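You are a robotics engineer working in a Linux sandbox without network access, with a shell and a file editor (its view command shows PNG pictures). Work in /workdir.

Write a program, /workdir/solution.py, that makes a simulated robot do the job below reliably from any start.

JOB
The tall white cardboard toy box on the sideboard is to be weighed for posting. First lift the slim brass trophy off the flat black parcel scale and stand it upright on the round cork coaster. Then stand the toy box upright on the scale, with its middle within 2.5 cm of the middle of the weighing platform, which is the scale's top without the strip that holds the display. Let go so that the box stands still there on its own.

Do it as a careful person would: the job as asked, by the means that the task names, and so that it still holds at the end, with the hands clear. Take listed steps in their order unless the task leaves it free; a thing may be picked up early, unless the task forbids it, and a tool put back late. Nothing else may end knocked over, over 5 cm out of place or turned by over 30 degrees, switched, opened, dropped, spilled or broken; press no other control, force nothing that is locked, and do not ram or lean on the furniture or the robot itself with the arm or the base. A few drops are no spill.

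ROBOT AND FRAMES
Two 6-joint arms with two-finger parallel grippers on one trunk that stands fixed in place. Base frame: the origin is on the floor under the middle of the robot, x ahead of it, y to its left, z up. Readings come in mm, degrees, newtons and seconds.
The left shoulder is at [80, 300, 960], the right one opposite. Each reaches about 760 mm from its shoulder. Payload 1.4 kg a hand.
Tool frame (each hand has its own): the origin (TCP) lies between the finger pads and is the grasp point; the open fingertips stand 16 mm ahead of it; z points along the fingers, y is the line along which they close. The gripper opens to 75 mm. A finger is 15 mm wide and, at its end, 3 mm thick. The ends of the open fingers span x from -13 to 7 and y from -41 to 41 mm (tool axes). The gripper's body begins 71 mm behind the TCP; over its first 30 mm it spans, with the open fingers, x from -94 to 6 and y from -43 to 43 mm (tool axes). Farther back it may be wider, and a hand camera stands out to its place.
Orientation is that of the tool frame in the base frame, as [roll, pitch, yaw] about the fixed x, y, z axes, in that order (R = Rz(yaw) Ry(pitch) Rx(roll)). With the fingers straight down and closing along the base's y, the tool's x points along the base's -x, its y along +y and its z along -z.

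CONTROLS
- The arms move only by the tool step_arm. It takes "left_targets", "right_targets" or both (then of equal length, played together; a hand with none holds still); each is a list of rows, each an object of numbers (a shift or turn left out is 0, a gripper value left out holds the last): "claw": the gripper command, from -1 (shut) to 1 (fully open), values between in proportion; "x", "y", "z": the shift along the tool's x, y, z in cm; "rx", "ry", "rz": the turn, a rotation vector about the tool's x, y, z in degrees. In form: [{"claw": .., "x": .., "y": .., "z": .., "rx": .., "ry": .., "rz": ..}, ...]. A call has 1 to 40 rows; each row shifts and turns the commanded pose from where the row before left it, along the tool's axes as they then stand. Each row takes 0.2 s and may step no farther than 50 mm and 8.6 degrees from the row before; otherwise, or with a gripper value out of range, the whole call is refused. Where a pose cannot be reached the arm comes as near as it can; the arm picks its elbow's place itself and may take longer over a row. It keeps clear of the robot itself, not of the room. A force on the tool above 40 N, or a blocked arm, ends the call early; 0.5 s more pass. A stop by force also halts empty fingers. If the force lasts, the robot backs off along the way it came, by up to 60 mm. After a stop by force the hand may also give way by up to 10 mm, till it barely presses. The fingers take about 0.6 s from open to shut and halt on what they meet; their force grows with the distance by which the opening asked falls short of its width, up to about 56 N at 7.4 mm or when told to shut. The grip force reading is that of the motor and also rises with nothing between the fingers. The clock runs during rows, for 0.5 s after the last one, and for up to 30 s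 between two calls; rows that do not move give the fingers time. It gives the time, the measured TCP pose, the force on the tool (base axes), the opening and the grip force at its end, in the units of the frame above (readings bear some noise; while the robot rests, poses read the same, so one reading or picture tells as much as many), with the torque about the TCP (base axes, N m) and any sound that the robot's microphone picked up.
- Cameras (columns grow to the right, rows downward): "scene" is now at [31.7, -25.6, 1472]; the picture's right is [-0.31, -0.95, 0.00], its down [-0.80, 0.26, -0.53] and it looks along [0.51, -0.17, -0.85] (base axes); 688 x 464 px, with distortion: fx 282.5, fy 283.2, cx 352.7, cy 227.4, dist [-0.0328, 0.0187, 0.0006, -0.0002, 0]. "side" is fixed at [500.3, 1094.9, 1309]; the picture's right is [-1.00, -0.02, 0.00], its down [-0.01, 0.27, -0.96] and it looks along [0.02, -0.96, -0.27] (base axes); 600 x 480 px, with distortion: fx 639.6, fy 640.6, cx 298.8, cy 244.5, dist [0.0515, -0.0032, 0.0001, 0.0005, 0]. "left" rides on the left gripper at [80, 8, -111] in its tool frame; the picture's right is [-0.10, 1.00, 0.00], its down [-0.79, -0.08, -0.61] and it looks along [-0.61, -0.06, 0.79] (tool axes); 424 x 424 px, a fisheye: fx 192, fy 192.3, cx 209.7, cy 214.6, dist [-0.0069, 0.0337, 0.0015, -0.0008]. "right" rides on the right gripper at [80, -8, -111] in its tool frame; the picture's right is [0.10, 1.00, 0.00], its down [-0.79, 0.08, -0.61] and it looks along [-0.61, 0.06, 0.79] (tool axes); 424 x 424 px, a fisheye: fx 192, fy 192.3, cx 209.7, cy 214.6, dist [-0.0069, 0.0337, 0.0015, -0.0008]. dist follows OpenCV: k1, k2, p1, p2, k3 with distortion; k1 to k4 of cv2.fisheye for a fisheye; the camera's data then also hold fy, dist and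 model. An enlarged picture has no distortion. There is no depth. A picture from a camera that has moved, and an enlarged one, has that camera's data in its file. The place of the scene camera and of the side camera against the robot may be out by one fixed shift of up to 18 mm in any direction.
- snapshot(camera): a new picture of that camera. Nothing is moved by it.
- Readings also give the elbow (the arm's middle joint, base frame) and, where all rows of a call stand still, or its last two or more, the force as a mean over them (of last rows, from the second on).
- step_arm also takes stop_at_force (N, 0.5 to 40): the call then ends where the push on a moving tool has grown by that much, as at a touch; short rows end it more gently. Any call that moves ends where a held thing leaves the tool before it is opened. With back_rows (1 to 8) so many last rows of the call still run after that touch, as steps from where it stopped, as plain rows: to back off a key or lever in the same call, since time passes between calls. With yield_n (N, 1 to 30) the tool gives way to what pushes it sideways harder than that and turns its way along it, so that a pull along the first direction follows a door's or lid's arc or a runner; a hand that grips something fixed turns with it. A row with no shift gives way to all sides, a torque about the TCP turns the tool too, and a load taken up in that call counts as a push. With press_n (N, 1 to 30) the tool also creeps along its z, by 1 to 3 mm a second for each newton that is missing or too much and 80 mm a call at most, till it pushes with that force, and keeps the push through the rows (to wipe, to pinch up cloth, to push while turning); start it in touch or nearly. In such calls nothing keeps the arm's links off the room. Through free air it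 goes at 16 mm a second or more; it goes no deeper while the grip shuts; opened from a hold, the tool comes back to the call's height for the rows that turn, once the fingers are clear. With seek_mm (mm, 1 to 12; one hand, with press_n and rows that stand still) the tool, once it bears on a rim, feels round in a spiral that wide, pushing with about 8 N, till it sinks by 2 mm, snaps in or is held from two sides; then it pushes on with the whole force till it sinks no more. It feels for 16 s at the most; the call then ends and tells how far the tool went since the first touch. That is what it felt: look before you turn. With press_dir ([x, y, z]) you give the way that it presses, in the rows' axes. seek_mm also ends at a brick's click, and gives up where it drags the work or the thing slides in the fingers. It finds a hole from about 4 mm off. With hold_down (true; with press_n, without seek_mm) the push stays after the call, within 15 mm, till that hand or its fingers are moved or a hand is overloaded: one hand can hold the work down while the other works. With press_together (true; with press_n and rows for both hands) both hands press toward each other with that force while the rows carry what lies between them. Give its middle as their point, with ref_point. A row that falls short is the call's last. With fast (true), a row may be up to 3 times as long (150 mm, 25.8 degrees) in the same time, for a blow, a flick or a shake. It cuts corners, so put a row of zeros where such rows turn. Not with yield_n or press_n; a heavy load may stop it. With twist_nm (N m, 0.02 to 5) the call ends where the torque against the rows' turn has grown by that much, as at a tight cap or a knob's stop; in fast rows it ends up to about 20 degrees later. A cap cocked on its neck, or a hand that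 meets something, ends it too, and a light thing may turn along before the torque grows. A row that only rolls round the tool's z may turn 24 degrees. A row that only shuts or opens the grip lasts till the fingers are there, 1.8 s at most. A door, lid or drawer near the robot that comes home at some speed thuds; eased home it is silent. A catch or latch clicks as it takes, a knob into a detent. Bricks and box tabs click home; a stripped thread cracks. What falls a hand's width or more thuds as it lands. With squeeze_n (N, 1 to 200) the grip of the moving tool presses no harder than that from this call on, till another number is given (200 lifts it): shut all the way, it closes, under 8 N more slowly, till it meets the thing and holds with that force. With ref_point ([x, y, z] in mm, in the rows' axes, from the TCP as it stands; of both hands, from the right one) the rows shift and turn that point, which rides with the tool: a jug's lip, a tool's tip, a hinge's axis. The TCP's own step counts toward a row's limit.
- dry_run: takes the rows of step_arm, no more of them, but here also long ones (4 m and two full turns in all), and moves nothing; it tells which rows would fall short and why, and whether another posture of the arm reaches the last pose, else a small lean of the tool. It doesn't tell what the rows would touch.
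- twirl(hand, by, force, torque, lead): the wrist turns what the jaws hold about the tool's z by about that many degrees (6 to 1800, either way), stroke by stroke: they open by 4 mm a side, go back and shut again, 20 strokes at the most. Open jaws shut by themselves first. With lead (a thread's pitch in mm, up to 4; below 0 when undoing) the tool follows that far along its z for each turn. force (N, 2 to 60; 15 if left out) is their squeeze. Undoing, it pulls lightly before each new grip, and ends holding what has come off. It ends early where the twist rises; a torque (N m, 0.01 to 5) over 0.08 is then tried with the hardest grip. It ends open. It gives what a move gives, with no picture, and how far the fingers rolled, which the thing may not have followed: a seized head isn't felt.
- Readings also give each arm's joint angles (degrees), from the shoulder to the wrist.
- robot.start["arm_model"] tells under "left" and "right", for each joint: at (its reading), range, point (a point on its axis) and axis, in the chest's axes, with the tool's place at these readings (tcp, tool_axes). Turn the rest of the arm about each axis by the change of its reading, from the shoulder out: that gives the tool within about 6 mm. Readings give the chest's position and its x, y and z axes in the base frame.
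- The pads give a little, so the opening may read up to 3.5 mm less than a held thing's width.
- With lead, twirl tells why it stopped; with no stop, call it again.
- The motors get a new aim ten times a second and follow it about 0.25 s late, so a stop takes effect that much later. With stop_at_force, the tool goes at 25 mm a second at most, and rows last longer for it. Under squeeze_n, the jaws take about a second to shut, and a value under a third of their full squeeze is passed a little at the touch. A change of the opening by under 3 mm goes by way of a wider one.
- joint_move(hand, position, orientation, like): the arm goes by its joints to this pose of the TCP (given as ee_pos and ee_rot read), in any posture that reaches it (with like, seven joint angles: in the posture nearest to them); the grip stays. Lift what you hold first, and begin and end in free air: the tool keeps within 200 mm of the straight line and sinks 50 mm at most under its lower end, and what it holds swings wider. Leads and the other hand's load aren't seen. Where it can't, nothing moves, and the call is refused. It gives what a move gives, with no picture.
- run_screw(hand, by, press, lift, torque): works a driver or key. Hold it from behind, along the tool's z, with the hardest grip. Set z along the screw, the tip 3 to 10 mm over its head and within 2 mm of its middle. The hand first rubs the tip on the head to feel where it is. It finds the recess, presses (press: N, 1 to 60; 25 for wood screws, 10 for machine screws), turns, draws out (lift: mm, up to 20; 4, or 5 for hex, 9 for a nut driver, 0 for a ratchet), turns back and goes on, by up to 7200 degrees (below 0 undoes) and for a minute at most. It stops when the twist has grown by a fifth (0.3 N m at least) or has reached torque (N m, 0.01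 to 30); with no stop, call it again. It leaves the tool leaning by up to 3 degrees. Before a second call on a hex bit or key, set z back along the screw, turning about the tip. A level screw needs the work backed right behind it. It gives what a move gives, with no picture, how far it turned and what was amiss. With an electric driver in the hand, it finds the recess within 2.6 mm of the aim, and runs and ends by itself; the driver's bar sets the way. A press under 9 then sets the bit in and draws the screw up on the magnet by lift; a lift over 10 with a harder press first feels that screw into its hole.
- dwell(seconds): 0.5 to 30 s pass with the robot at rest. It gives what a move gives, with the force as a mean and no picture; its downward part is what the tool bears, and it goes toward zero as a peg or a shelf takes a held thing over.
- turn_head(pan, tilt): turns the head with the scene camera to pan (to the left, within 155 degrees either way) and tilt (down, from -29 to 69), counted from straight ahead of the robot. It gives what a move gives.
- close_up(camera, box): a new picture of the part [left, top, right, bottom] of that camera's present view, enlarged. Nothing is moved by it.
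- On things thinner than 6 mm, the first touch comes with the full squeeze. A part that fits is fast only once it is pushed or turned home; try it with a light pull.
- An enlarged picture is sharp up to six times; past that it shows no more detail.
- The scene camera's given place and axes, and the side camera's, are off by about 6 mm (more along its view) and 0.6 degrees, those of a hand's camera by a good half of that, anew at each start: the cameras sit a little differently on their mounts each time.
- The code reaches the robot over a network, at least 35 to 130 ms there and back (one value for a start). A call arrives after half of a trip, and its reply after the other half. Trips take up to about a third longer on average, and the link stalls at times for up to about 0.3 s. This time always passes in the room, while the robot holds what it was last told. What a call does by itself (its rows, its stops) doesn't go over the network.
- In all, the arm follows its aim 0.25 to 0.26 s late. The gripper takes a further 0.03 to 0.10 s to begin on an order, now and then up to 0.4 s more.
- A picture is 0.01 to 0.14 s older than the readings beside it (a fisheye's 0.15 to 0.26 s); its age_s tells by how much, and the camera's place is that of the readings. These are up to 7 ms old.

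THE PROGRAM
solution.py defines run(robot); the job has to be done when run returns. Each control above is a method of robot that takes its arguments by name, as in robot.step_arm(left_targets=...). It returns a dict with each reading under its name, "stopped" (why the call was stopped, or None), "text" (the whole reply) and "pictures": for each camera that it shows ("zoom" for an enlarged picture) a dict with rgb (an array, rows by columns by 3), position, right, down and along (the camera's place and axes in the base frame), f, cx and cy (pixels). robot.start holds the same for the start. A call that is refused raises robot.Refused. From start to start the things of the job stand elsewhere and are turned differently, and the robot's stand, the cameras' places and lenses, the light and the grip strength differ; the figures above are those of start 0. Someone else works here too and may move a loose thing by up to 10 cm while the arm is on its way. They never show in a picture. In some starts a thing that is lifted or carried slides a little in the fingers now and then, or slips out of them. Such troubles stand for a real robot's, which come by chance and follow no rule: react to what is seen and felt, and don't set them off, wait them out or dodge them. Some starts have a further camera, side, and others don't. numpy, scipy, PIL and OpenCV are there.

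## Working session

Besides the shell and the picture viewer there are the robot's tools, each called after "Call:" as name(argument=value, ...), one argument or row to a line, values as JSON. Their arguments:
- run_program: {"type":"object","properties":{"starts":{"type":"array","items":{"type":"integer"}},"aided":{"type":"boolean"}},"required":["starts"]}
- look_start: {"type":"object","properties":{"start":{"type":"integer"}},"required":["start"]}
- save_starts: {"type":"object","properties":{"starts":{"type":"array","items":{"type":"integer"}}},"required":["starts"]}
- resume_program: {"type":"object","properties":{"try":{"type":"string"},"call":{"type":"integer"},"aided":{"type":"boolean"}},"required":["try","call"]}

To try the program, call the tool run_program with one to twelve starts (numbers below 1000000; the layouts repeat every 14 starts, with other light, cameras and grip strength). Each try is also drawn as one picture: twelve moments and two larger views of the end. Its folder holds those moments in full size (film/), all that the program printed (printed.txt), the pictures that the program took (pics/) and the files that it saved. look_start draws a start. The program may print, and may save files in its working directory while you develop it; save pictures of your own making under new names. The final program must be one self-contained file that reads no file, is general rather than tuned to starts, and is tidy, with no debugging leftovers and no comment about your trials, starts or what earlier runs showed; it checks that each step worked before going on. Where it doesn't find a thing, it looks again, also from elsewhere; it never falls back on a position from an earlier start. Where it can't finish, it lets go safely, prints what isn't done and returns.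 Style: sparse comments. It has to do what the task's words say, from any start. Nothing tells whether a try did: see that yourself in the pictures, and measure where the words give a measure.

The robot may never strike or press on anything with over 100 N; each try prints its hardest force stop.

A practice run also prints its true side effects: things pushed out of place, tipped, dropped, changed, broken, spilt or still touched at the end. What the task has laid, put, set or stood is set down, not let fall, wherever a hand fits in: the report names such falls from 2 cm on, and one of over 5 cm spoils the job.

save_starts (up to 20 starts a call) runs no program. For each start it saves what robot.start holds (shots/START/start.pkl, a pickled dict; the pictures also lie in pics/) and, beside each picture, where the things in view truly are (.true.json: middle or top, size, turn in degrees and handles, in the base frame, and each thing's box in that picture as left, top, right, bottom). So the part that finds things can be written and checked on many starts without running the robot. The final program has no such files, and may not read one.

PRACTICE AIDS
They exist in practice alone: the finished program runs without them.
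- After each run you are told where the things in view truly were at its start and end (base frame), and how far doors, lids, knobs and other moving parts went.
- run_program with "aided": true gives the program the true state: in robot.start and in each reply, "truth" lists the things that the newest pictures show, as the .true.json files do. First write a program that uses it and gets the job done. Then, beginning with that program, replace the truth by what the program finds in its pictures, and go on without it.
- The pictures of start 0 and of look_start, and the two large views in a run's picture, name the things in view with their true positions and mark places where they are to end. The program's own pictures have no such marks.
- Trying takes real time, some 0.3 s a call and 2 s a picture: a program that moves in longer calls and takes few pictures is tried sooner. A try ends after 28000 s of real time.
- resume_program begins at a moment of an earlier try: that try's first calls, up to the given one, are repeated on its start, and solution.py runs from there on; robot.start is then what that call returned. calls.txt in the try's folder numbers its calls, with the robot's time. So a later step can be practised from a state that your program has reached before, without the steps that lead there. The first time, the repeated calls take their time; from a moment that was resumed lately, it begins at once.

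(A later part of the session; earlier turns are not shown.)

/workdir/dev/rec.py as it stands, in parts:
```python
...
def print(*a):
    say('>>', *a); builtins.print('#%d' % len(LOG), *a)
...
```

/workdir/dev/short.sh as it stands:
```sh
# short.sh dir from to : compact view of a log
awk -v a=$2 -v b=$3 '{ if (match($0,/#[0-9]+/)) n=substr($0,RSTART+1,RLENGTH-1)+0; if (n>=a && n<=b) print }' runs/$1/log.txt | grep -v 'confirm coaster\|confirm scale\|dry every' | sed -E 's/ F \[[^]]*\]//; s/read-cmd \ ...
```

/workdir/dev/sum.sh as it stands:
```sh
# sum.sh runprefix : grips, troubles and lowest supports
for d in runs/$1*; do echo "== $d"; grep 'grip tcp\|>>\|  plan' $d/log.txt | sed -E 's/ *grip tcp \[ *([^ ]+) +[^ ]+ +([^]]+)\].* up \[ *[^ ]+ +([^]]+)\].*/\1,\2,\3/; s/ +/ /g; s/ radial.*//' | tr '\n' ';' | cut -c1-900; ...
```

Call:
run_program(
  starts=[9,10,11,12,13,14],
  aided=true,
)

```text
start 9: the program ran to its end; ended at 140 s after 140 calls; force stops 0; side effects: none; picture: runs/011_start9/film.png
truly, at the start (base frame, mm): brass trophy middle [598.0, -80.0, 949.0], turned -90.0 degrees; coaster top [487.0, 187.0, 840.0], turned -50.0 degrees; toy robot box middle [570.0, -260.0, 958.0], turned 0.0 degrees; parcel scale pan top [598.0, -80.0, 852.0], turned -90.0 degrees; wooden souvenir block middle [500.0, 389.0, 897.0], turned -90.0 degrees; coaster middle [487.0, 187.0, 837.0], turned -50.0 degrees; keepsake chest drawer middle [637.0, 238.0, 857.0], slid to 0.0 (shut 0.0, open 90.0); sideboard drawer middle [541.0, 158.0, 736.0], slid to 0.0 (shut 0.0, open 195.0); parcel scale tare button middle [494.0, -135.0, 854.0], slid to -0.0 (shut 0.0, open 2.0); keepsake chest middle [657.0, 238.0, 890.0], turned -90.0 degrees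; keepsake chest lid middle [655.0, 238.0, 954.0], turned to -0.0 degrees (shut 0.0, open 92.0); camera middle [635.0, 194.0, 1011.0], turned -90.0 degrees; forest picture block middle [545.0, 597.0, 874.0], turned -90.0 degrees; parcel scale middle [580.0, -80.0, 843.0], turned -90.0 degrees; model ship middle [602.0, 680.0, 1036.0], turned -90.0 degrees; right light bar button middle [672.0, -493.0, 956.0], slid to -0.0 (shut 0.0, open 3.0)
truly, at the end (base frame, mm): brass trophy middle [489.0, 187.0, 937.0], turned -58.0 degrees; coaster top [487.0, 187.0, 840.0], turned -50.0 degrees; toy robot box middle [601.0, -80.0, 976.0], turned 22.0 degrees; parcel scale pan top [598.0, -80.0, 852.0], turned -90.0 degrees; wooden souvenir block middle [500.0, 389.0, 897.0], turned -90.0 degrees; coaster middle [487.0, 187.0, 837.0], turned -50.0 degrees; parcel scale tare button middle [494.0, -135.0, 854.0], slid to -0.0 (shut 0.0, open 2.0); keepsake chest lid middle [655.0, 238.0, 954.0], turned to -0.0 degrees (shut 0.0, open 92.0); keepsake chest drawer middle [637.0, 238.0, 857.0], slid to 0.0 (shut 0.0, open 90.0); camera middle [635.0, 194.0, 1011.0], turned -90.0 degrees; forest picture block middle [545.0, 597.0, 874.0], turned -90.0 degrees; keepsake chest middle [657.0, 238.0, 890.0], turned -90.0 degrees; sideboard drawer middle [541.0, 158.0, 736.0], slid to 0.0 (shut 0.0, open 195.0); parcel scale middle [580.0, -80.0, 843.0], turned -90.0 degrees; model ship middle [602.0, 680.0, 1036.0], turned -90.0 degrees
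truly, parts that move: keepsake chest drawer slides from 0 (shut) to 90 (open) mm: 0 at the start, 0 to 0 on the way, 0 at the end; sideboard drawer slides from 0 (shut) to 195 (open) mm: 0 at the start, 0 to 0 on the way, 0 at the end; parcel scale tare button slides from 0 (shut) to 2 (open) mm: -0 at the start, -0 to -0 on the way, -0 at the end; keepsake chest lid turns from 0 (shut) to 92 (open) degrees: -0 at the start, -0 to -0 on the way, -0 at the end; right light bar button slides from 0 (shut) to 3 (open) mm: -0 at the start, -0 to -0 on the way, -0 at the end
#140 Done: the trophy stands on the coaster and the toy box on the scale.
#140 cpu 28

start 10: the program ran to its end; ended at 136 s after 146 calls; force stops 0; side effects: none; picture: runs/011_start10/film.png
truly, at the start (base frame, mm): brass trophy middle [598.0, -130.0, 949.0], turned -90.0 degrees; coaster top [471.0, 134.0, 840.0], turned -82.0 degrees; toy robot box middle [570.0, -310.0, 958.0], turned 0.0 degrees; parcel scale pan top [598.0, -130.0, 852.0], turned -90.0 degrees; wooden souvenir block middle [500.0, 339.0, 897.0], turned -90.0 degrees; coaster middle [471.0, 134.0, 837.0], turned -82.0 degrees; parcel scale tare button middle [494.0, -185.0, 854.0], slid to -0.0 (shut 0.0, open 2.0); keepsake chest drawer middle [637.0, 188.0, 857.0], slid to 0.0 (shut 0.0, open 90.0); sideboard drawer middle [541.0, 108.0, 736.0], slid to 0.0 (shut 0.0, open 195.0); keepsake chest middle [657.0, 188.0, 890.0], turned -90.0 degrees; forest picture block middle [545.0, 547.0, 874.0], turned -90.0 degrees; keepsake chest lid middle [655.0, 188.0, 954.0], turned to -0.0 degrees (shut 0.0, open 92.0); camera middle [635.0, 144.0, 1011.0], turned -90.0 degrees; parcel scale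 middle [580.0, -130.0, 843.0], turned -90.0 degrees; model ship middle [602.0, 630.0, 1036.0], turned -90.0 degrees; right light bar button middle [672.0, -543.0, 956.0], slid to -0.0 (shut 0.0, open 3.0)
truly, at the end (base frame, mm): brass trophy middle [476.0, 135.0, 937.0], turned -62.0 degrees; coaster top [471.0, 134.0, 840.0], turned -82.0 degrees; toy robot box middle [598.0, -130.0, 976.0], turned 19.0 degrees; parcel scale pan top [598.0, -130.0, 852.0], turned -90.0 degrees; wooden souvenir block middle [500.0, 339.0, 897.0], turned -90.0 degrees; parcel scale tare button middle [494.0, -185.0, 854.0], slid to -0.0 (shut 0.0, open 2.0); coaster middle [471.0, 134.0, 837.0], turned -82.0 degrees; forest picture block middle [545.0, 547.0, 874.0], turned -90.0 degrees; parcel scale middle [580.0, -130.0, 843.0], turned -90.0 degrees; keepsake chest lid middle [655.0, 188.0, 954.0], turned to -0.0 degrees (shut 0.0, open 92.0); model ship middle [602.0, 630.0, 1036.0], turned -90.0 degrees; keepsake chest drawer middle [637.0, 188.0, 857.0], slid to 0.0 (shut 0.0, open 90.0); camera middle [635.0, 144.0, 1011.0], turned -90.0 degrees; keepsake chest middle [657.0, 188.0, 890.0], turned -90.0 degrees; right light bar button middle [672.0, -543.0, 956.0], slid to -0.0 (shut 0.0, open 3.0); sideboard drawer middle [541.0, 108.0, 736.0], slid to 0.0 (shut 0.0, open 195.0)
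truly, parts that move: parcel scale tare button slides from 0 (shut) to 2 (open) mm: -0 at the start, -0 to -0 on the way, -0 at the end; keepsake chest drawer slides from 0 (shut) to 90 (open) mm: 0 at the start, 0 to 0 on the way, 0 at the end; sideboard drawer slides from 0 (shut) to 195 (open) mm: 0 at the start, 0 to 0 on the way, 0 at the end; keepsake chest lid turns from 0 (shut) to 92 (open) degrees: -0 at the start, -0 to -0 on the way, -0 at the end; right light bar button slides from 0 (shut) to 3 (open) mm: -0 at the start, -0 to -0 on the way, -0 at the end
#146 Done: the trophy stands on the coaster and the toy box on the scale.
#146 cpu 29

start 11: the program ran to its end; ended at 143 s after 149 calls; force stops 0; side effects: none; picture: runs/011_start11/film.png
truly, at the start (base frame, mm): brass trophy middle [598.0, -130.0, 949.0], turned -90.0 degrees; coaster top [461.0, 176.0, 840.0], turned -84.0 degrees; toy robot box middle [570.0, -310.0, 958.0], turned 0.0 degrees; parcel scale pan top [598.0, -130.0, 852.0], turned -90.0 degrees; wooden souvenir block middle [500.0, 339.0, 897.0], turned -90.0 degrees; coaster middle [461.0, 176.0, 837.0], turned -84.0 degrees; parcel scale tare button middle [494.0, -185.0, 854.0], slid to -0.0 (shut 0.0, open 2.0); keepsake chest drawer middle [637.0, 188.0, 857.0], slid to 0.0 (shut 0.0, open 90.0); sideboard drawer middle [541.0, 108.0, 736.0], slid to 0.0 (shut 0.0, open 195.0); forest picture block middle [545.0, 547.0, 874.0], turned -90.0 degrees; keepsake chest middle [657.0, 188.0, 890.0], turned -90.0 degrees; keepsake chest lid middle [655.0, 188.0, 954.0], turned to -0.0 degrees (shut 0.0, open 92.0); camera middle [635.0, 144.0, 1011.0], turned -90.0 degrees; parcel scale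 middle [580.0, -130.0, 843.0], turned -90.0 degrees; model ship middle [602.0, 630.0, 1036.0], turned -90.0 degrees; right light bar button middle [672.0, -543.0, 956.0], slid to -0.0 (shut 0.0, open 3.0)
truly, at the end (base frame, mm): brass trophy middle [465.0, 179.0, 937.0], turned -58.0 degrees; coaster top [461.0, 176.0, 840.0], turned -84.0 degrees; toy robot box middle [597.0, -130.0, 976.0], turned 16.0 degrees; parcel scale pan top [598.0, -130.0, 852.0], turned -90.0 degrees; wooden souvenir block middle [500.0, 339.0, 897.0], turned -90.0 degrees; coaster middle [461.0, 176.0, 837.0], turned -84.0 degrees; parcel scale tare button middle [494.0, -185.0, 854.0], slid to -0.0 (shut 0.0, open 2.0); forest picture block middle [545.0, 547.0, 874.0], turned -90.0 degrees; parcel scale middle [580.0, -130.0, 843.0], turned -90.0 degrees; keepsake chest lid middle [655.0, 188.0, 954.0], turned to -0.0 degrees (shut 0.0, open 92.0); keepsake chest drawer middle [637.0, 188.0, 857.0], slid to 0.0 (shut 0.0, open 90.0); model ship middle [602.0, 630.0, 1036.0], turned -90.0 degrees; camera middle [635.0, 144.0, 1011.0], turned -90.0 degrees; keepsake chest middle [657.0, 188.0, 890.0], turned -90.0 degrees; right light bar button middle [672.0, -543.0, 956.0], slid to -0.0 (shut 0.0, open 3.0); sideboard drawer middle [541.0, 108.0, 736.0], slid to 0.0 (shut 0.0, open 195.0)
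truly, parts that move: parcel scale tare button slides from 0 (shut) to 2 (open) mm: -0 at the start, -0 to -0 on the way, -0 at the end; keepsake chest drawer slides from 0 (shut) to 90 (open) mm: 0 at the start, 0 to 0 on the way, 0 at the end; sideboard drawer slides from 0 (shut) to 195 (open) mm: 0 at the start, 0 to 0 on the way, 0 at the end; keepsake chest lid turns from 0 (shut) to 92 (open) degrees: -0 at the start, -0 to -0 on the way, -0 at the end; right light bar button slides from 0 (shut) to 3 (open) mm: -0 at the start, -0 to -0 on the way, -0 at the end
#149 Done: the trophy stands on the coaster and the toy box on the scale.
#149 cpu 29

start 12: the program ran to its end; ended at 169 s after 174 calls; force stops 0; side effects: none; picture: runs/011_start12/film.png
truly, at the start (base frame, mm): brass trophy middle [598.0, -80.0, 949.0], turned -90.0 degrees; coaster top [476.0, 162.0, 840.0], turned -109.0 degrees; toy robot box middle [570.0, -260.0, 958.0], turned 0.0 degrees; parcel scale pan top [598.0, -80.0, 852.0], turned -90.0 degrees; wooden souvenir block middle [500.0, 389.0, 897.0], turned -90.0 degrees; coaster middle [476.0, 162.0, 837.0], turned -109.0 degrees; keepsake chest drawer middle [637.0, 238.0, 857.0], slid to 0.0 (shut 0.0, open 90.0); sideboard drawer middle [541.0, 158.0, 736.0], slid to 0.0 (shut 0.0, open 195.0); parcel scale tare button middle [494.0, -135.0, 854.0], slid to -0.0 (shut 0.0, open 2.0); keepsake chest middle [657.0, 238.0, 890.0], turned -90.0 degrees; keepsake chest lid middle [655.0, 238.0, 954.0], turned to -0.0 degrees (shut 0.0, open 92.0); camera middle [635.0, 194.0, 1011.0], turned -90.0 degrees; forest picture block middle [545.0, 597.0, 874.0], turned -90.0 degrees; parcel scale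 middle [580.0, -80.0, 843.0], turned -90.0 degrees; model ship middle [602.0, 680.0, 1036.0], turned -90.0 degrees; right light bar button middle [672.0, -493.0, 956.0], slid to -0.0 (shut 0.0, open 3.0)
truly, at the end (base frame, mm): brass trophy middle [480.0, 161.0, 937.0], turned -63.0 degrees; coaster top [476.0, 162.0, 840.0], turned -109.0 degrees; toy robot box middle [598.0, -79.0, 976.0], turned 24.0 degrees; parcel scale pan top [598.0, -80.0, 852.0], turned -90.0 degrees; wooden souvenir block middle [500.0, 389.0, 897.0], turned -90.0 degrees; coaster middle [476.0, 162.0, 837.0], turned -109.0 degrees; parcel scale tare button middle [494.0, -135.0, 854.0], slid to -0.0 (shut 0.0, open 2.0); keepsake chest lid middle [655.0, 238.0, 954.0], turned to -0.0 degrees (shut 0.0, open 92.0); camera middle [635.0, 194.0, 1011.0], turned -90.0 degrees; keepsake chest drawer middle [637.0, 238.0, 857.0], slid to 0.0 (shut 0.0, open 90.0); forest picture block middle [545.0, 597.0, 874.0], turned -90.0 degrees; keepsake chest middle [657.0, 238.0, 890.0], turned -90.0 degrees; right light bar button middle [672.0, -493.0, 956.0], slid to -0.0 (shut 0.0, open 3.0); parcel scale middle [580.0, -80.0, 843.0], turned -90.0 degrees; sideboard drawer middle [541.0, 158.0, 736.0], slid to 0.0 (shut 0.0, open 195.0); model ship middle [602.0, 680.0, 1036.0], turned -90.0 degrees
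truly, parts that move: keepsake chest drawer slides from 0 (shut) to 90 (open) mm: 0 at the start, 0 to 0 on the way, 0 at the end; sideboard drawer slides from 0 (shut) to 195 (open) mm: 0 at the start, 0 to 0 on the way, 0 at the end; parcel scale tare button slides from 0 (shut) to 2 (open) mm: -0 at the start, -0 to -0 on the way, -0 at the end; keepsake chest lid turns from 0 (shut) to 92 (open) degrees: -0 at the start, -0 to -0 on the way, -0 at the end; right light bar button slides from 0 (shut) to 3 (open) mm: -0 at the start, -0 to -0 on the way, -0 at the end
#41 Trouble: the trophy is not between the fingers
#174 Done: the trophy stands on the coaster and the toy box on the scale.
#174 cpu 31

start 13: the program ran to its end; ended at 130 s after 136 calls; force stops 0; side effects: none; picture: runs/011_start13/film.png
truly, at the start (base frame, mm): brass trophy middle [598.0, -130.0, 949.0], turned -90.0 degrees; coaster top [489.0, 116.0, 840.0], turned 68.0 degrees; toy robot box middle [570.0, -310.0, 958.0], turned 0.0 degrees; parcel scale pan top [598.0, -130.0, 852.0], turned -90.0 degrees; wooden souvenir block middle [500.0, 339.0, 897.0], turned -90.0 degrees; coaster middle [489.0, 116.0, 837.0], turned 68.0 degrees; parcel scale tare button middle [494.0, -185.0, 854.0], slid to -0.0 (shut 0.0, open 2.0); keepsake chest drawer middle [637.0, 188.0, 857.0], slid to 0.0 (shut 0.0, open 90.0); sideboard drawer middle [541.0, 108.0, 736.0], slid to 0.0 (shut 0.0, open 195.0); forest picture block middle [545.0, 547.0, 874.0], turned -90.0 degrees; keepsake chest middle [657.0, 188.0, 890.0], turned -90.0 degrees; keepsake chest lid middle [655.0, 188.0, 954.0], turned to -0.0 degrees (shut 0.0, open 92.0); camera middle [635.0, 144.0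, 1011.0], turned -90.0 degrees; parcel scale middle [580.0, -130.0, 843.0], turned -90.0 degrees; model ship middle [602.0, 630.0, 1036.0], turned -90.0 degrees; right light bar button middle [672.0, -543.0, 956.0], slid to -0.0 (shut 0.0, open 3.0)
truly, at the end (base frame, mm): brass trophy middle [490.0, 116.0, 937.0], turned -66.0 degrees; coaster top [489.0, 116.0, 840.0], turned 68.0 degrees; toy robot box middle [598.0, -129.0, 976.0], turned 19.0 degrees; parcel scale pan top [598.0, -130.0, 852.0], turned -90.0 degrees; wooden souvenir block middle [500.0, 339.0, 897.0], turned -90.0 degrees; parcel scale tare button middle [494.0, -185.0, 854.0], slid to -0.0 (shut 0.0, open 2.0); coaster middle [489.0, 116.0, 837.0], turned 68.0 degrees; forest picture block middle [545.0, 547.0, 874.0], turned -90.0 degrees; keepsake chest lid middle [655.0, 188.0, 954.0], turned to -0.0 degrees (shut 0.0, open 92.0); model ship middle [602.0, 630.0, 1036.0], turned -90.0 degrees; parcel scale middle [580.0, -130.0, 843.0], turned -90.0 degrees; keepsake chest drawer middle [637.0, 188.0, 857.0], slid to 0.0 (shut 0.0, open 90.0); camera middle [635.0, 144.0, 1011.0], turned -90.0 degrees; keepsake chest middle [657.0, 188.0, 890.0], turned -90.0 degrees; right light bar button middle [672.0, -543.0, 956.0], slid to -0.0 (shut 0.0, open 3.0); sideboard drawer middle [541.0, 108.0, 736.0], slid to 0.0 (shut 0.0, open 195.0)
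truly, parts that move: parcel scale tare button slides from 0 (shut) to 2 (open) mm: -0 at the start, -0 to -0 on the way, -0 at the end; keepsake chest drawer slides from 0 (shut) to 90 (open) mm: 0 at the start, 0 to 0 on the way, 0 at the end; sideboard drawer slides from 0 (shut) to 195 (open) mm: 0 at the start, 0 to 0 on the way, 0 at the end; keepsake chest lid turns from 0 (shut) to 92 (open) degrees: -0 at the start, -0 to -0 on the way, -0 at the end; right light bar button slides from 0 (shut) to 3 (open) mm: -0 at the start, -0 to -0 on the way, -0 at the end
#136 Done: the trophy stands on the coaster and the toy box on the scale.
#136 cpu 27

start 14: the program ran to its end; ended at 129 s after 136 calls; force stops 0; side effects: none; picture: runs/011_start14/film.png
truly, at the start (base frame, mm): brass trophy middle [648.0, -80.0, 949.0], turned -90.0 degrees; coaster top [539.0, 117.0, 840.0], turned 113.0 degrees; toy robot box middle [620.0, -260.0, 958.0], turned 0.0 degrees; parcel scale pan top [648.0, -80.0, 852.0], turned -90.0 degrees; wooden souvenir block middle [550.0, 389.0, 897.0], turned -90.0 degrees; parcel scale tare button middle [544.0, -135.0, 854.0], slid to -0.0 (shut 0.0, open 2.0); coaster middle [539.0, 117.0, 837.0], turned 113.0 degrees; sideboard drawer middle [591.0, 158.0, 736.0], slid to 0.0 (shut 0.0, open 195.0); keepsake chest drawer middle [687.0, 238.0, 857.0], slid to 0.0 (shut 0.0, open 90.0); keepsake chest lid middle [705.0, 238.0, 954.0], turned to -0.0 degrees (shut 0.0, open 92.0); keepsake chest middle [707.0, 238.0, 890.0], turned -90.0 degrees; parcel scale middle [630.0, -80.0, 843.0], turned -90.0 degrees; camera middle [685.0, 194.0, 1011.0], turned -90.0 degrees; forest picture block middle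 [595.0, 597.0, 874.0], turned -90.0 degrees; right light bar button middle [722.0, -493.0, 956.0], slid to -0.0 (shut 0.0, open 3.0); model ship middle [652.0, 680.0, 1036.0], turned -90.0 degrees
truly, at the end (base frame, mm): brass trophy middle [533.0, 117.0, 937.0], turned -69.0 degrees; coaster top [539.0, 117.0, 840.0], turned 113.0 degrees; toy robot box middle [650.0, -79.0, 976.0], turned 19.0 degrees; parcel scale pan top [648.0, -80.0, 852.0], turned -90.0 degrees; wooden souvenir block middle [550.0, 389.0, 897.0], turned -90.0 degrees; parcel scale tare button middle [544.0, -135.0, 854.0], slid to -0.0 (shut 0.0, open 2.0); coaster middle [539.0, 117.0, 837.0], turned 113.0 degrees; keepsake chest lid middle [705.0, 238.0, 954.0], turned to -0.0 degrees (shut 0.0, open 92.0); forest picture block middle [595.0, 597.0, 874.0], turned -90.0 degrees; camera middle [685.0, 194.0, 1011.0], turned -90.0 degrees; keepsake chest drawer middle [687.0, 238.0, 857.0], slid to 0.0 (shut 0.0, open 90.0); keepsake chest middle [707.0, 238.0, 890.0], turned -90.0 degrees; sideboard drawer middle [591.0, 158.0, 736.0], slid to 0.0 (shut 0.0, open 195.0); parcel scale middle [630.0, -80.0, 843.0], turned -90.0 degrees; model ship middle [652.0, 680.0, 1036.0], turned -90.0 degrees
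truly, parts that move: parcel scale tare button slides from 0 (shut) to 2 (open) mm: -0 at the start, -0 to -0 on the way, -0 at the end; sideboard drawer slides from 0 (shut) to 195 (open) mm: 0 at the start, 0 to 0 on the way, 0 at the end; keepsake chest drawer slides from 0 (shut) to 90 (open) mm: 0 at the start, 0 to 0 on the way, 0 at the end; keepsake chest lid turns from 0 (shut) to 92 (open) degrees: -0 at the start, -0 to -0 on the way, -0 at the end; right light bar button slides from 0 (shut) to 3 (open) mm: -0 at the start, -0 to -0 on the way, -0 at the end
#136 Done: the trophy stands on the coaster and the toy box on the scale.
#136 cpu 27
```

```bash
cd /workdir; cat > dev/stats.py <<'E'
import sys,re,glob,collections,numpy as np
np.set_printoptions(precision=2,suppress=True,linewidth=200)
S=collections.defaultdict(list); G=collections.defaultdict(list)
for pat in sys.argv[1:]:
  for d in sorted(glob.glob(f'/workdir/runs/{pat}*')):
    try: L=open(d+'/log.txt').read().split('\n')
    except OSError: continue
    first=False
    for l in L:
        m=re.match(r'\s+#(\d+) (\w+) (coaster|scale|trophy|toy box)\s+\[([\d.]+) ([\d.]+) (-?[\d.]+)',l)
        if m: S[m[2],m[3]].append((float(m[4]),float(m[5]),float(m[6]),d.split('/')[-1]+'#'+m[1]))
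        m=re.match(r'\s+plan (\w+) (trophy|toy box)',l)
        if m: first=(m[1],m[2])
        m=re.match(r'\s+grip tcp \[(.*?)\] lat (\S+)',l)
        if m and first: G[first].append([float(v) for v in m[1].split()]+[float(m[2])]); first=False
        m=re.match(r'\s+mount (\S+)',l)
        if m: S['mount',''].append((float(m[1]),1,1,d.split('/')[-1]))
for k,v in sorted(S.items()):
    a=np.array([x[:3] for x in v]); ok=a[:,0]>.33
    low=sorted([x for x in v if x[0]>.25])[:3]
    print(k,len(v),'support p1/50',np.percentile(a[ok,0],[1,50]),'min seen %.2f contrast %.2f'%(a[ok,1].min(),a[ok,2].min()),'lowest',[(x[0],x[3]) for x in low],'absent max',max([x[0] for x in v if x[0]<=.25],default=None))
for k,v in G.items(): v=np.array(v); print(k,len(v),'min',v.min(0),'max',v.max(0))
E
python3 dev/stats.py 010 011; sh dev/sum.sh 011 | grep -v '^$' | sed -E 's/>> Done.*//; s/,-[0-9.]+ ?;/;/g' | cut -c1-330
```

```text
('candidates', 'coaster') 13 support p1/50 [0.42 0.95] min seen 0.43 contrast 0.00 lowest [(0.42, '010_start8#48'), (0.43, '010_start8#38'), (0.64, '010_start8#58')] absent max None
('candidates', 'scale') 10 support p1/50 [0.51 0.57] min seen 1.00 contrast 0.67 lowest [(0.51, '011_start12#8'), (0.53, '011_start9#8'), (0.55, '010_start5#8')] absent max None
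('candidates', 'toy box') 10 support p1/50 [0.68 0.77] min seen 1.00 contrast 0.25 lowest [(0.68, '010_start6#12'), (0.73, '011_start10#12'), (0.76, '010_start8#12')] absent max None
('candidates', 'trophy') 10 support p1/50 [0.52 0.57] min seen 1.00 contrast 0.80 lowest [(0.52, '011_start13#10'), (0.53, '011_start9#10'), (0.55, '010_start7#10')] absent max None
('confirm', 'coaster') 124 support p1/50 [0.46 0.92] min seen 0.43 contrast 0.00 lowest [(0.38, '010_start8#40'), (0.42, '010_start8#59'), (0.71, '010_start8#70')] absent max 0.21
('confirm', 'scale') 113 support p1/50 [0.64 0.73] min seen 0.73 contrast 0.69 lowest [(0.63, '011_start9#111'), (0.64, '010_start8#196'), (0.64, '011_start9#138')] absent max None
('confirm', 'toy box') 44 support p1/50 [0.76 0.83] min seen 0.86 contrast 0.25 lowest [(0.76, '011_start12#174'), (0.77, '010_start5#177'), (0.78, '010_start8#208')] absent max None
('confirm', 'trophy') 45 support p1/50 [0.54 0.62] min seen 0.35 contrast 0.75 lowest [(0.54, '011_start9#139'), (0.54, '011_start9#77'), (0.57, '011_start12#113')] absent max None
('mount', '') 12 support p1/50 [0.82 0.94] min seen 1.00 contrast 1.00 lowest [(0.81, '010_start8'), (0.91, '010_start8'), (0.91, '011_start13')] absent max None
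('sight', 'toy box') 147 support p1/50 [0.71 0.87] min seen 0.24 contrast -0.41 lowest [(0.52, '010_start8#136'), (0.71, '010_start8#163'), (0.72, '011_start14#79')] absent max None
('sight', 'trophy') 154 support p1/50 [0.54 0.66] min seen 0.72 contrast 0.67 lowest [(0.49, '011_start13#16'), (0.54, '011_start13#62'), (0.54, '010_start8#83')] absent max None
('watch', 'toy box') 81 support p1/50 [0.76 0.81] min seen 0.37 contrast 0.25 lowest [(0.75, '010_start5#143'), (0.76, '010_start7#130'), (0.76, '010_start5#138')] absent max None
('watch', 'trophy') 82 support p1/50 [0.51 0.63] min seen 0.28 contrast 0.00 lowest [(0.51, '010_start8#73'), (0.51, '011_start12#102'), (0.52, '011_start12#97')] absent max None
('right', 'trophy') 11 min [  7.8  -0.8 152.7   0.2] max [ 10.1  -0.2 155.5   0.8]
('right', 'toy box') 11 min [-25.4  -3.  143.3  -0.9] max [-23.4   0.8 146.5   2.9]
('left', 'trophy') 1 min [  9.1   0.6 146.4  -0.6] max [  9.1   0.6 146.4  -0.6]
== runs/011_start10
 plan right trophy az 18;8.8,152.7;6.9,151.8;7.5,152.2;7.6,152.1;7.3,151.8;6.9,151.7;7.4,151.9;7.6,152.1; plan right toy box az -1;-25.1,144. ;-26.,144.3;-25.7,144.4;-25.6,144.5;-25.5,144.5;-25.3,144.5;-24.9,144.5;-24.7,144.5;
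== runs/011_start11
 plan right trophy az 17;9.,154.6;6.8,153.4;7.4,153.9;7.5,153.8;7.4,153.5;7.4,153.7;7.7,154. ;7.9,154.1;8.1,154.4; plan right toy box az -0;-25.4,144. ;-25.8,144.2;-25.6,144.3;-25.5,144.3;-24.2,144.5;-25.4,144.4;-24.8,144.4;-24.6,144.4;
== runs/011_start12
 plan right trophy az 19;8.,154.8;6.2,154.1;>> Trouble: the trophy is not between the fingers; plan right trophy az 19;10.1,155.2;8.5,154.4;9.1,154.8;9.2,154.6;8.3,154.1;12.8,156.4;15.,156.4;15.5,156.5; plan right toy box az 1;-23.4,146.2;-23.8,146.4;-23.5,146.5;-23.9,146.2;-23.1,146.3;-23.4,146.3;-23.4,146.3;
== runs/011_start13
 plan right trophy az 19;9.2,154.4;7.3,153.3;7.8,153.7;7.8,153.5;9.9,155.1;11.2,154.7;11.4,154.7; plan right toy box az 0;-24.5,145.8;-24.5,145.8;-24.6,145.8;-23.2,146. ;-24.3,145.9;-23.7,145.9;-23.4,145.9;
== runs/011_start14
 plan right trophy az 18;8.9,154. ;7.,153. ;7.4,153.4;7.5,153.1;4.5,154.6;7.4,152.9;7.4,152.9; plan right toy box az 0;-24.,144. ;-24.8,144.5;-24.2,144.8;-25.2,144.6;-24.9,144.6;-24.7,144.6;-24.9,144.5;
== runs/011_start9
 plan right trophy az 17;9.6,155.5;8.2,154.7;8.7,155.1;8.7,154.7;8.2,154.4;7.9,155.2;8.5,154.6;8.8,154.8; plan right toy box az 0;-23.5,144.8;-23.2,145. ;-23.1,145. ;-24.3,144.9;-23.9,144.8;-23.9,144.8;-23.9,144.8;
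```

```bash
cd /workdir; sed -n '/plan left/,/#61 /p' runs/010_start8/log.txt | grep 'coaster\|^#3[0-9]\|^#2[6-9]' | sed -E 's/ F \[[^]]*\]//; s/vs truth //; s/ yaw [^]]*\]/]/; s/ +/ /g' | cut -c1-125 | head -30
```

```text
#26 t31.3 l n5 hand [ 568.8 -64.2 1011.3] read-cmd [-1.8 0.3 4.3 -0.3 -0.6 0.1] w 74.9 g 0
#28 t33.0 l n5 hand [ 603.2 -88.4 1013.4] read-cmd [-1.7 0.5 6.4 -0.4 -0.7 -0.1] w 74.9 g 0
#29 t34.0 l n2 hand [ 603.4 -88.6 1011.3] read-cmd [-1.7 0.1 7.1 -0.5 -0.7 0.1] w 74.9 g 0
#31 t35.1 l n2 hand [ 605.4 -88.3 1006.1] read-cmd [ 0.4 0.4 1.9 -0.3 -0.2 -0.1] w 74.9 g 0
#32 t36.2 l n2 hand [ 605.1 -88.4 1005.9] read-cmd [ 1.7 0.3 -1.3 -0.1 0.2 -0.3] w 74.9 g 0
#33 t37.1 l n2 hand [ 604.4 -88. 1003.2] read-cmd [ 2.4 0.5 -7.2 0.2 0.5 0.1] w 74.9 g 0
#34 t39.5 l n3 hand [ 603.6 -88.8 1003.2] read-cmd [ 1.6 -0.3 -7.2 0.2 0.5 -0.1] w 39.2 g 33
 #37 confirm coaster [0.00 0.00 0.00 [-11.7 -16.7 3.9] tilt 0.0/0]
 #38 candidates coaster [0.43 1.00 0.00 [266.8 177.6 3.4] tilt 0.0/0] [0.59 0.47 0.00 [580. 386.]] [0.39 1.00 -0.01 [754. 377
 #39 confirm coaster [0.11 1.00 -0.01 [266.6 177.7 2.5] tilt 0.0/0]
 #40 confirm coaster [0.38 0.49 0.00 [ 67.4 185.1 3.4] tilt 0.0/0]
 #41 confirm coaster [0.14 1.00 -0.02 [242.3 176.6 3.3] tilt 0.0/0]
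 #47 confirm coaster [0.00 0.00 0.00 [ -8.7 -16.7 3.9] tilt 0.0/0]
 #48 candidates coaster [0.42 1.00 -0.00 [266.9 177.7 3.4] tilt 0.0/0] [0.41 1.00 -0.00 [754. 377.]] [0.25 1.00 0.34 [429. -7
 #49 confirm coaster [0.12 1.00 -0.00 [266.2 177.7 2.4] tilt 0.0/0]
 #50 confirm coaster [0.14 1.00 -0.02 [235.7 177.5 3.5] tilt 0.0/0]
 #51 confirm coaster [0.21 1.00 0.27 [ -87.2 -283.8 7. ] tilt 0.1/0]
 #57 confirm coaster [0.00 0.00 0.00 [ -2.7 -13.7 3.9] tilt 0.0/0]
 #58 candidates coaster [0.64 0.43 0.00 [ 63.8 197. 3.7] tilt 0.0/0] [0.39 1.00 -0.00 [787. 376.]] [0.25 1.00 0.37 [430. -77.
 #59 confirm coaster [0.42 0.44 0.00 [ 63.4 196.4 3.6] tilt 0.0/0]
 #60 confirm coaster [0.12 1.00 -0.01 [264.9 177.1 3.3] tilt 0.0/0]
 #61 confirm coaster [0.19 1.00 0.30 [ -82.9 -279.1 4. ] tilt 0.0/0]
```

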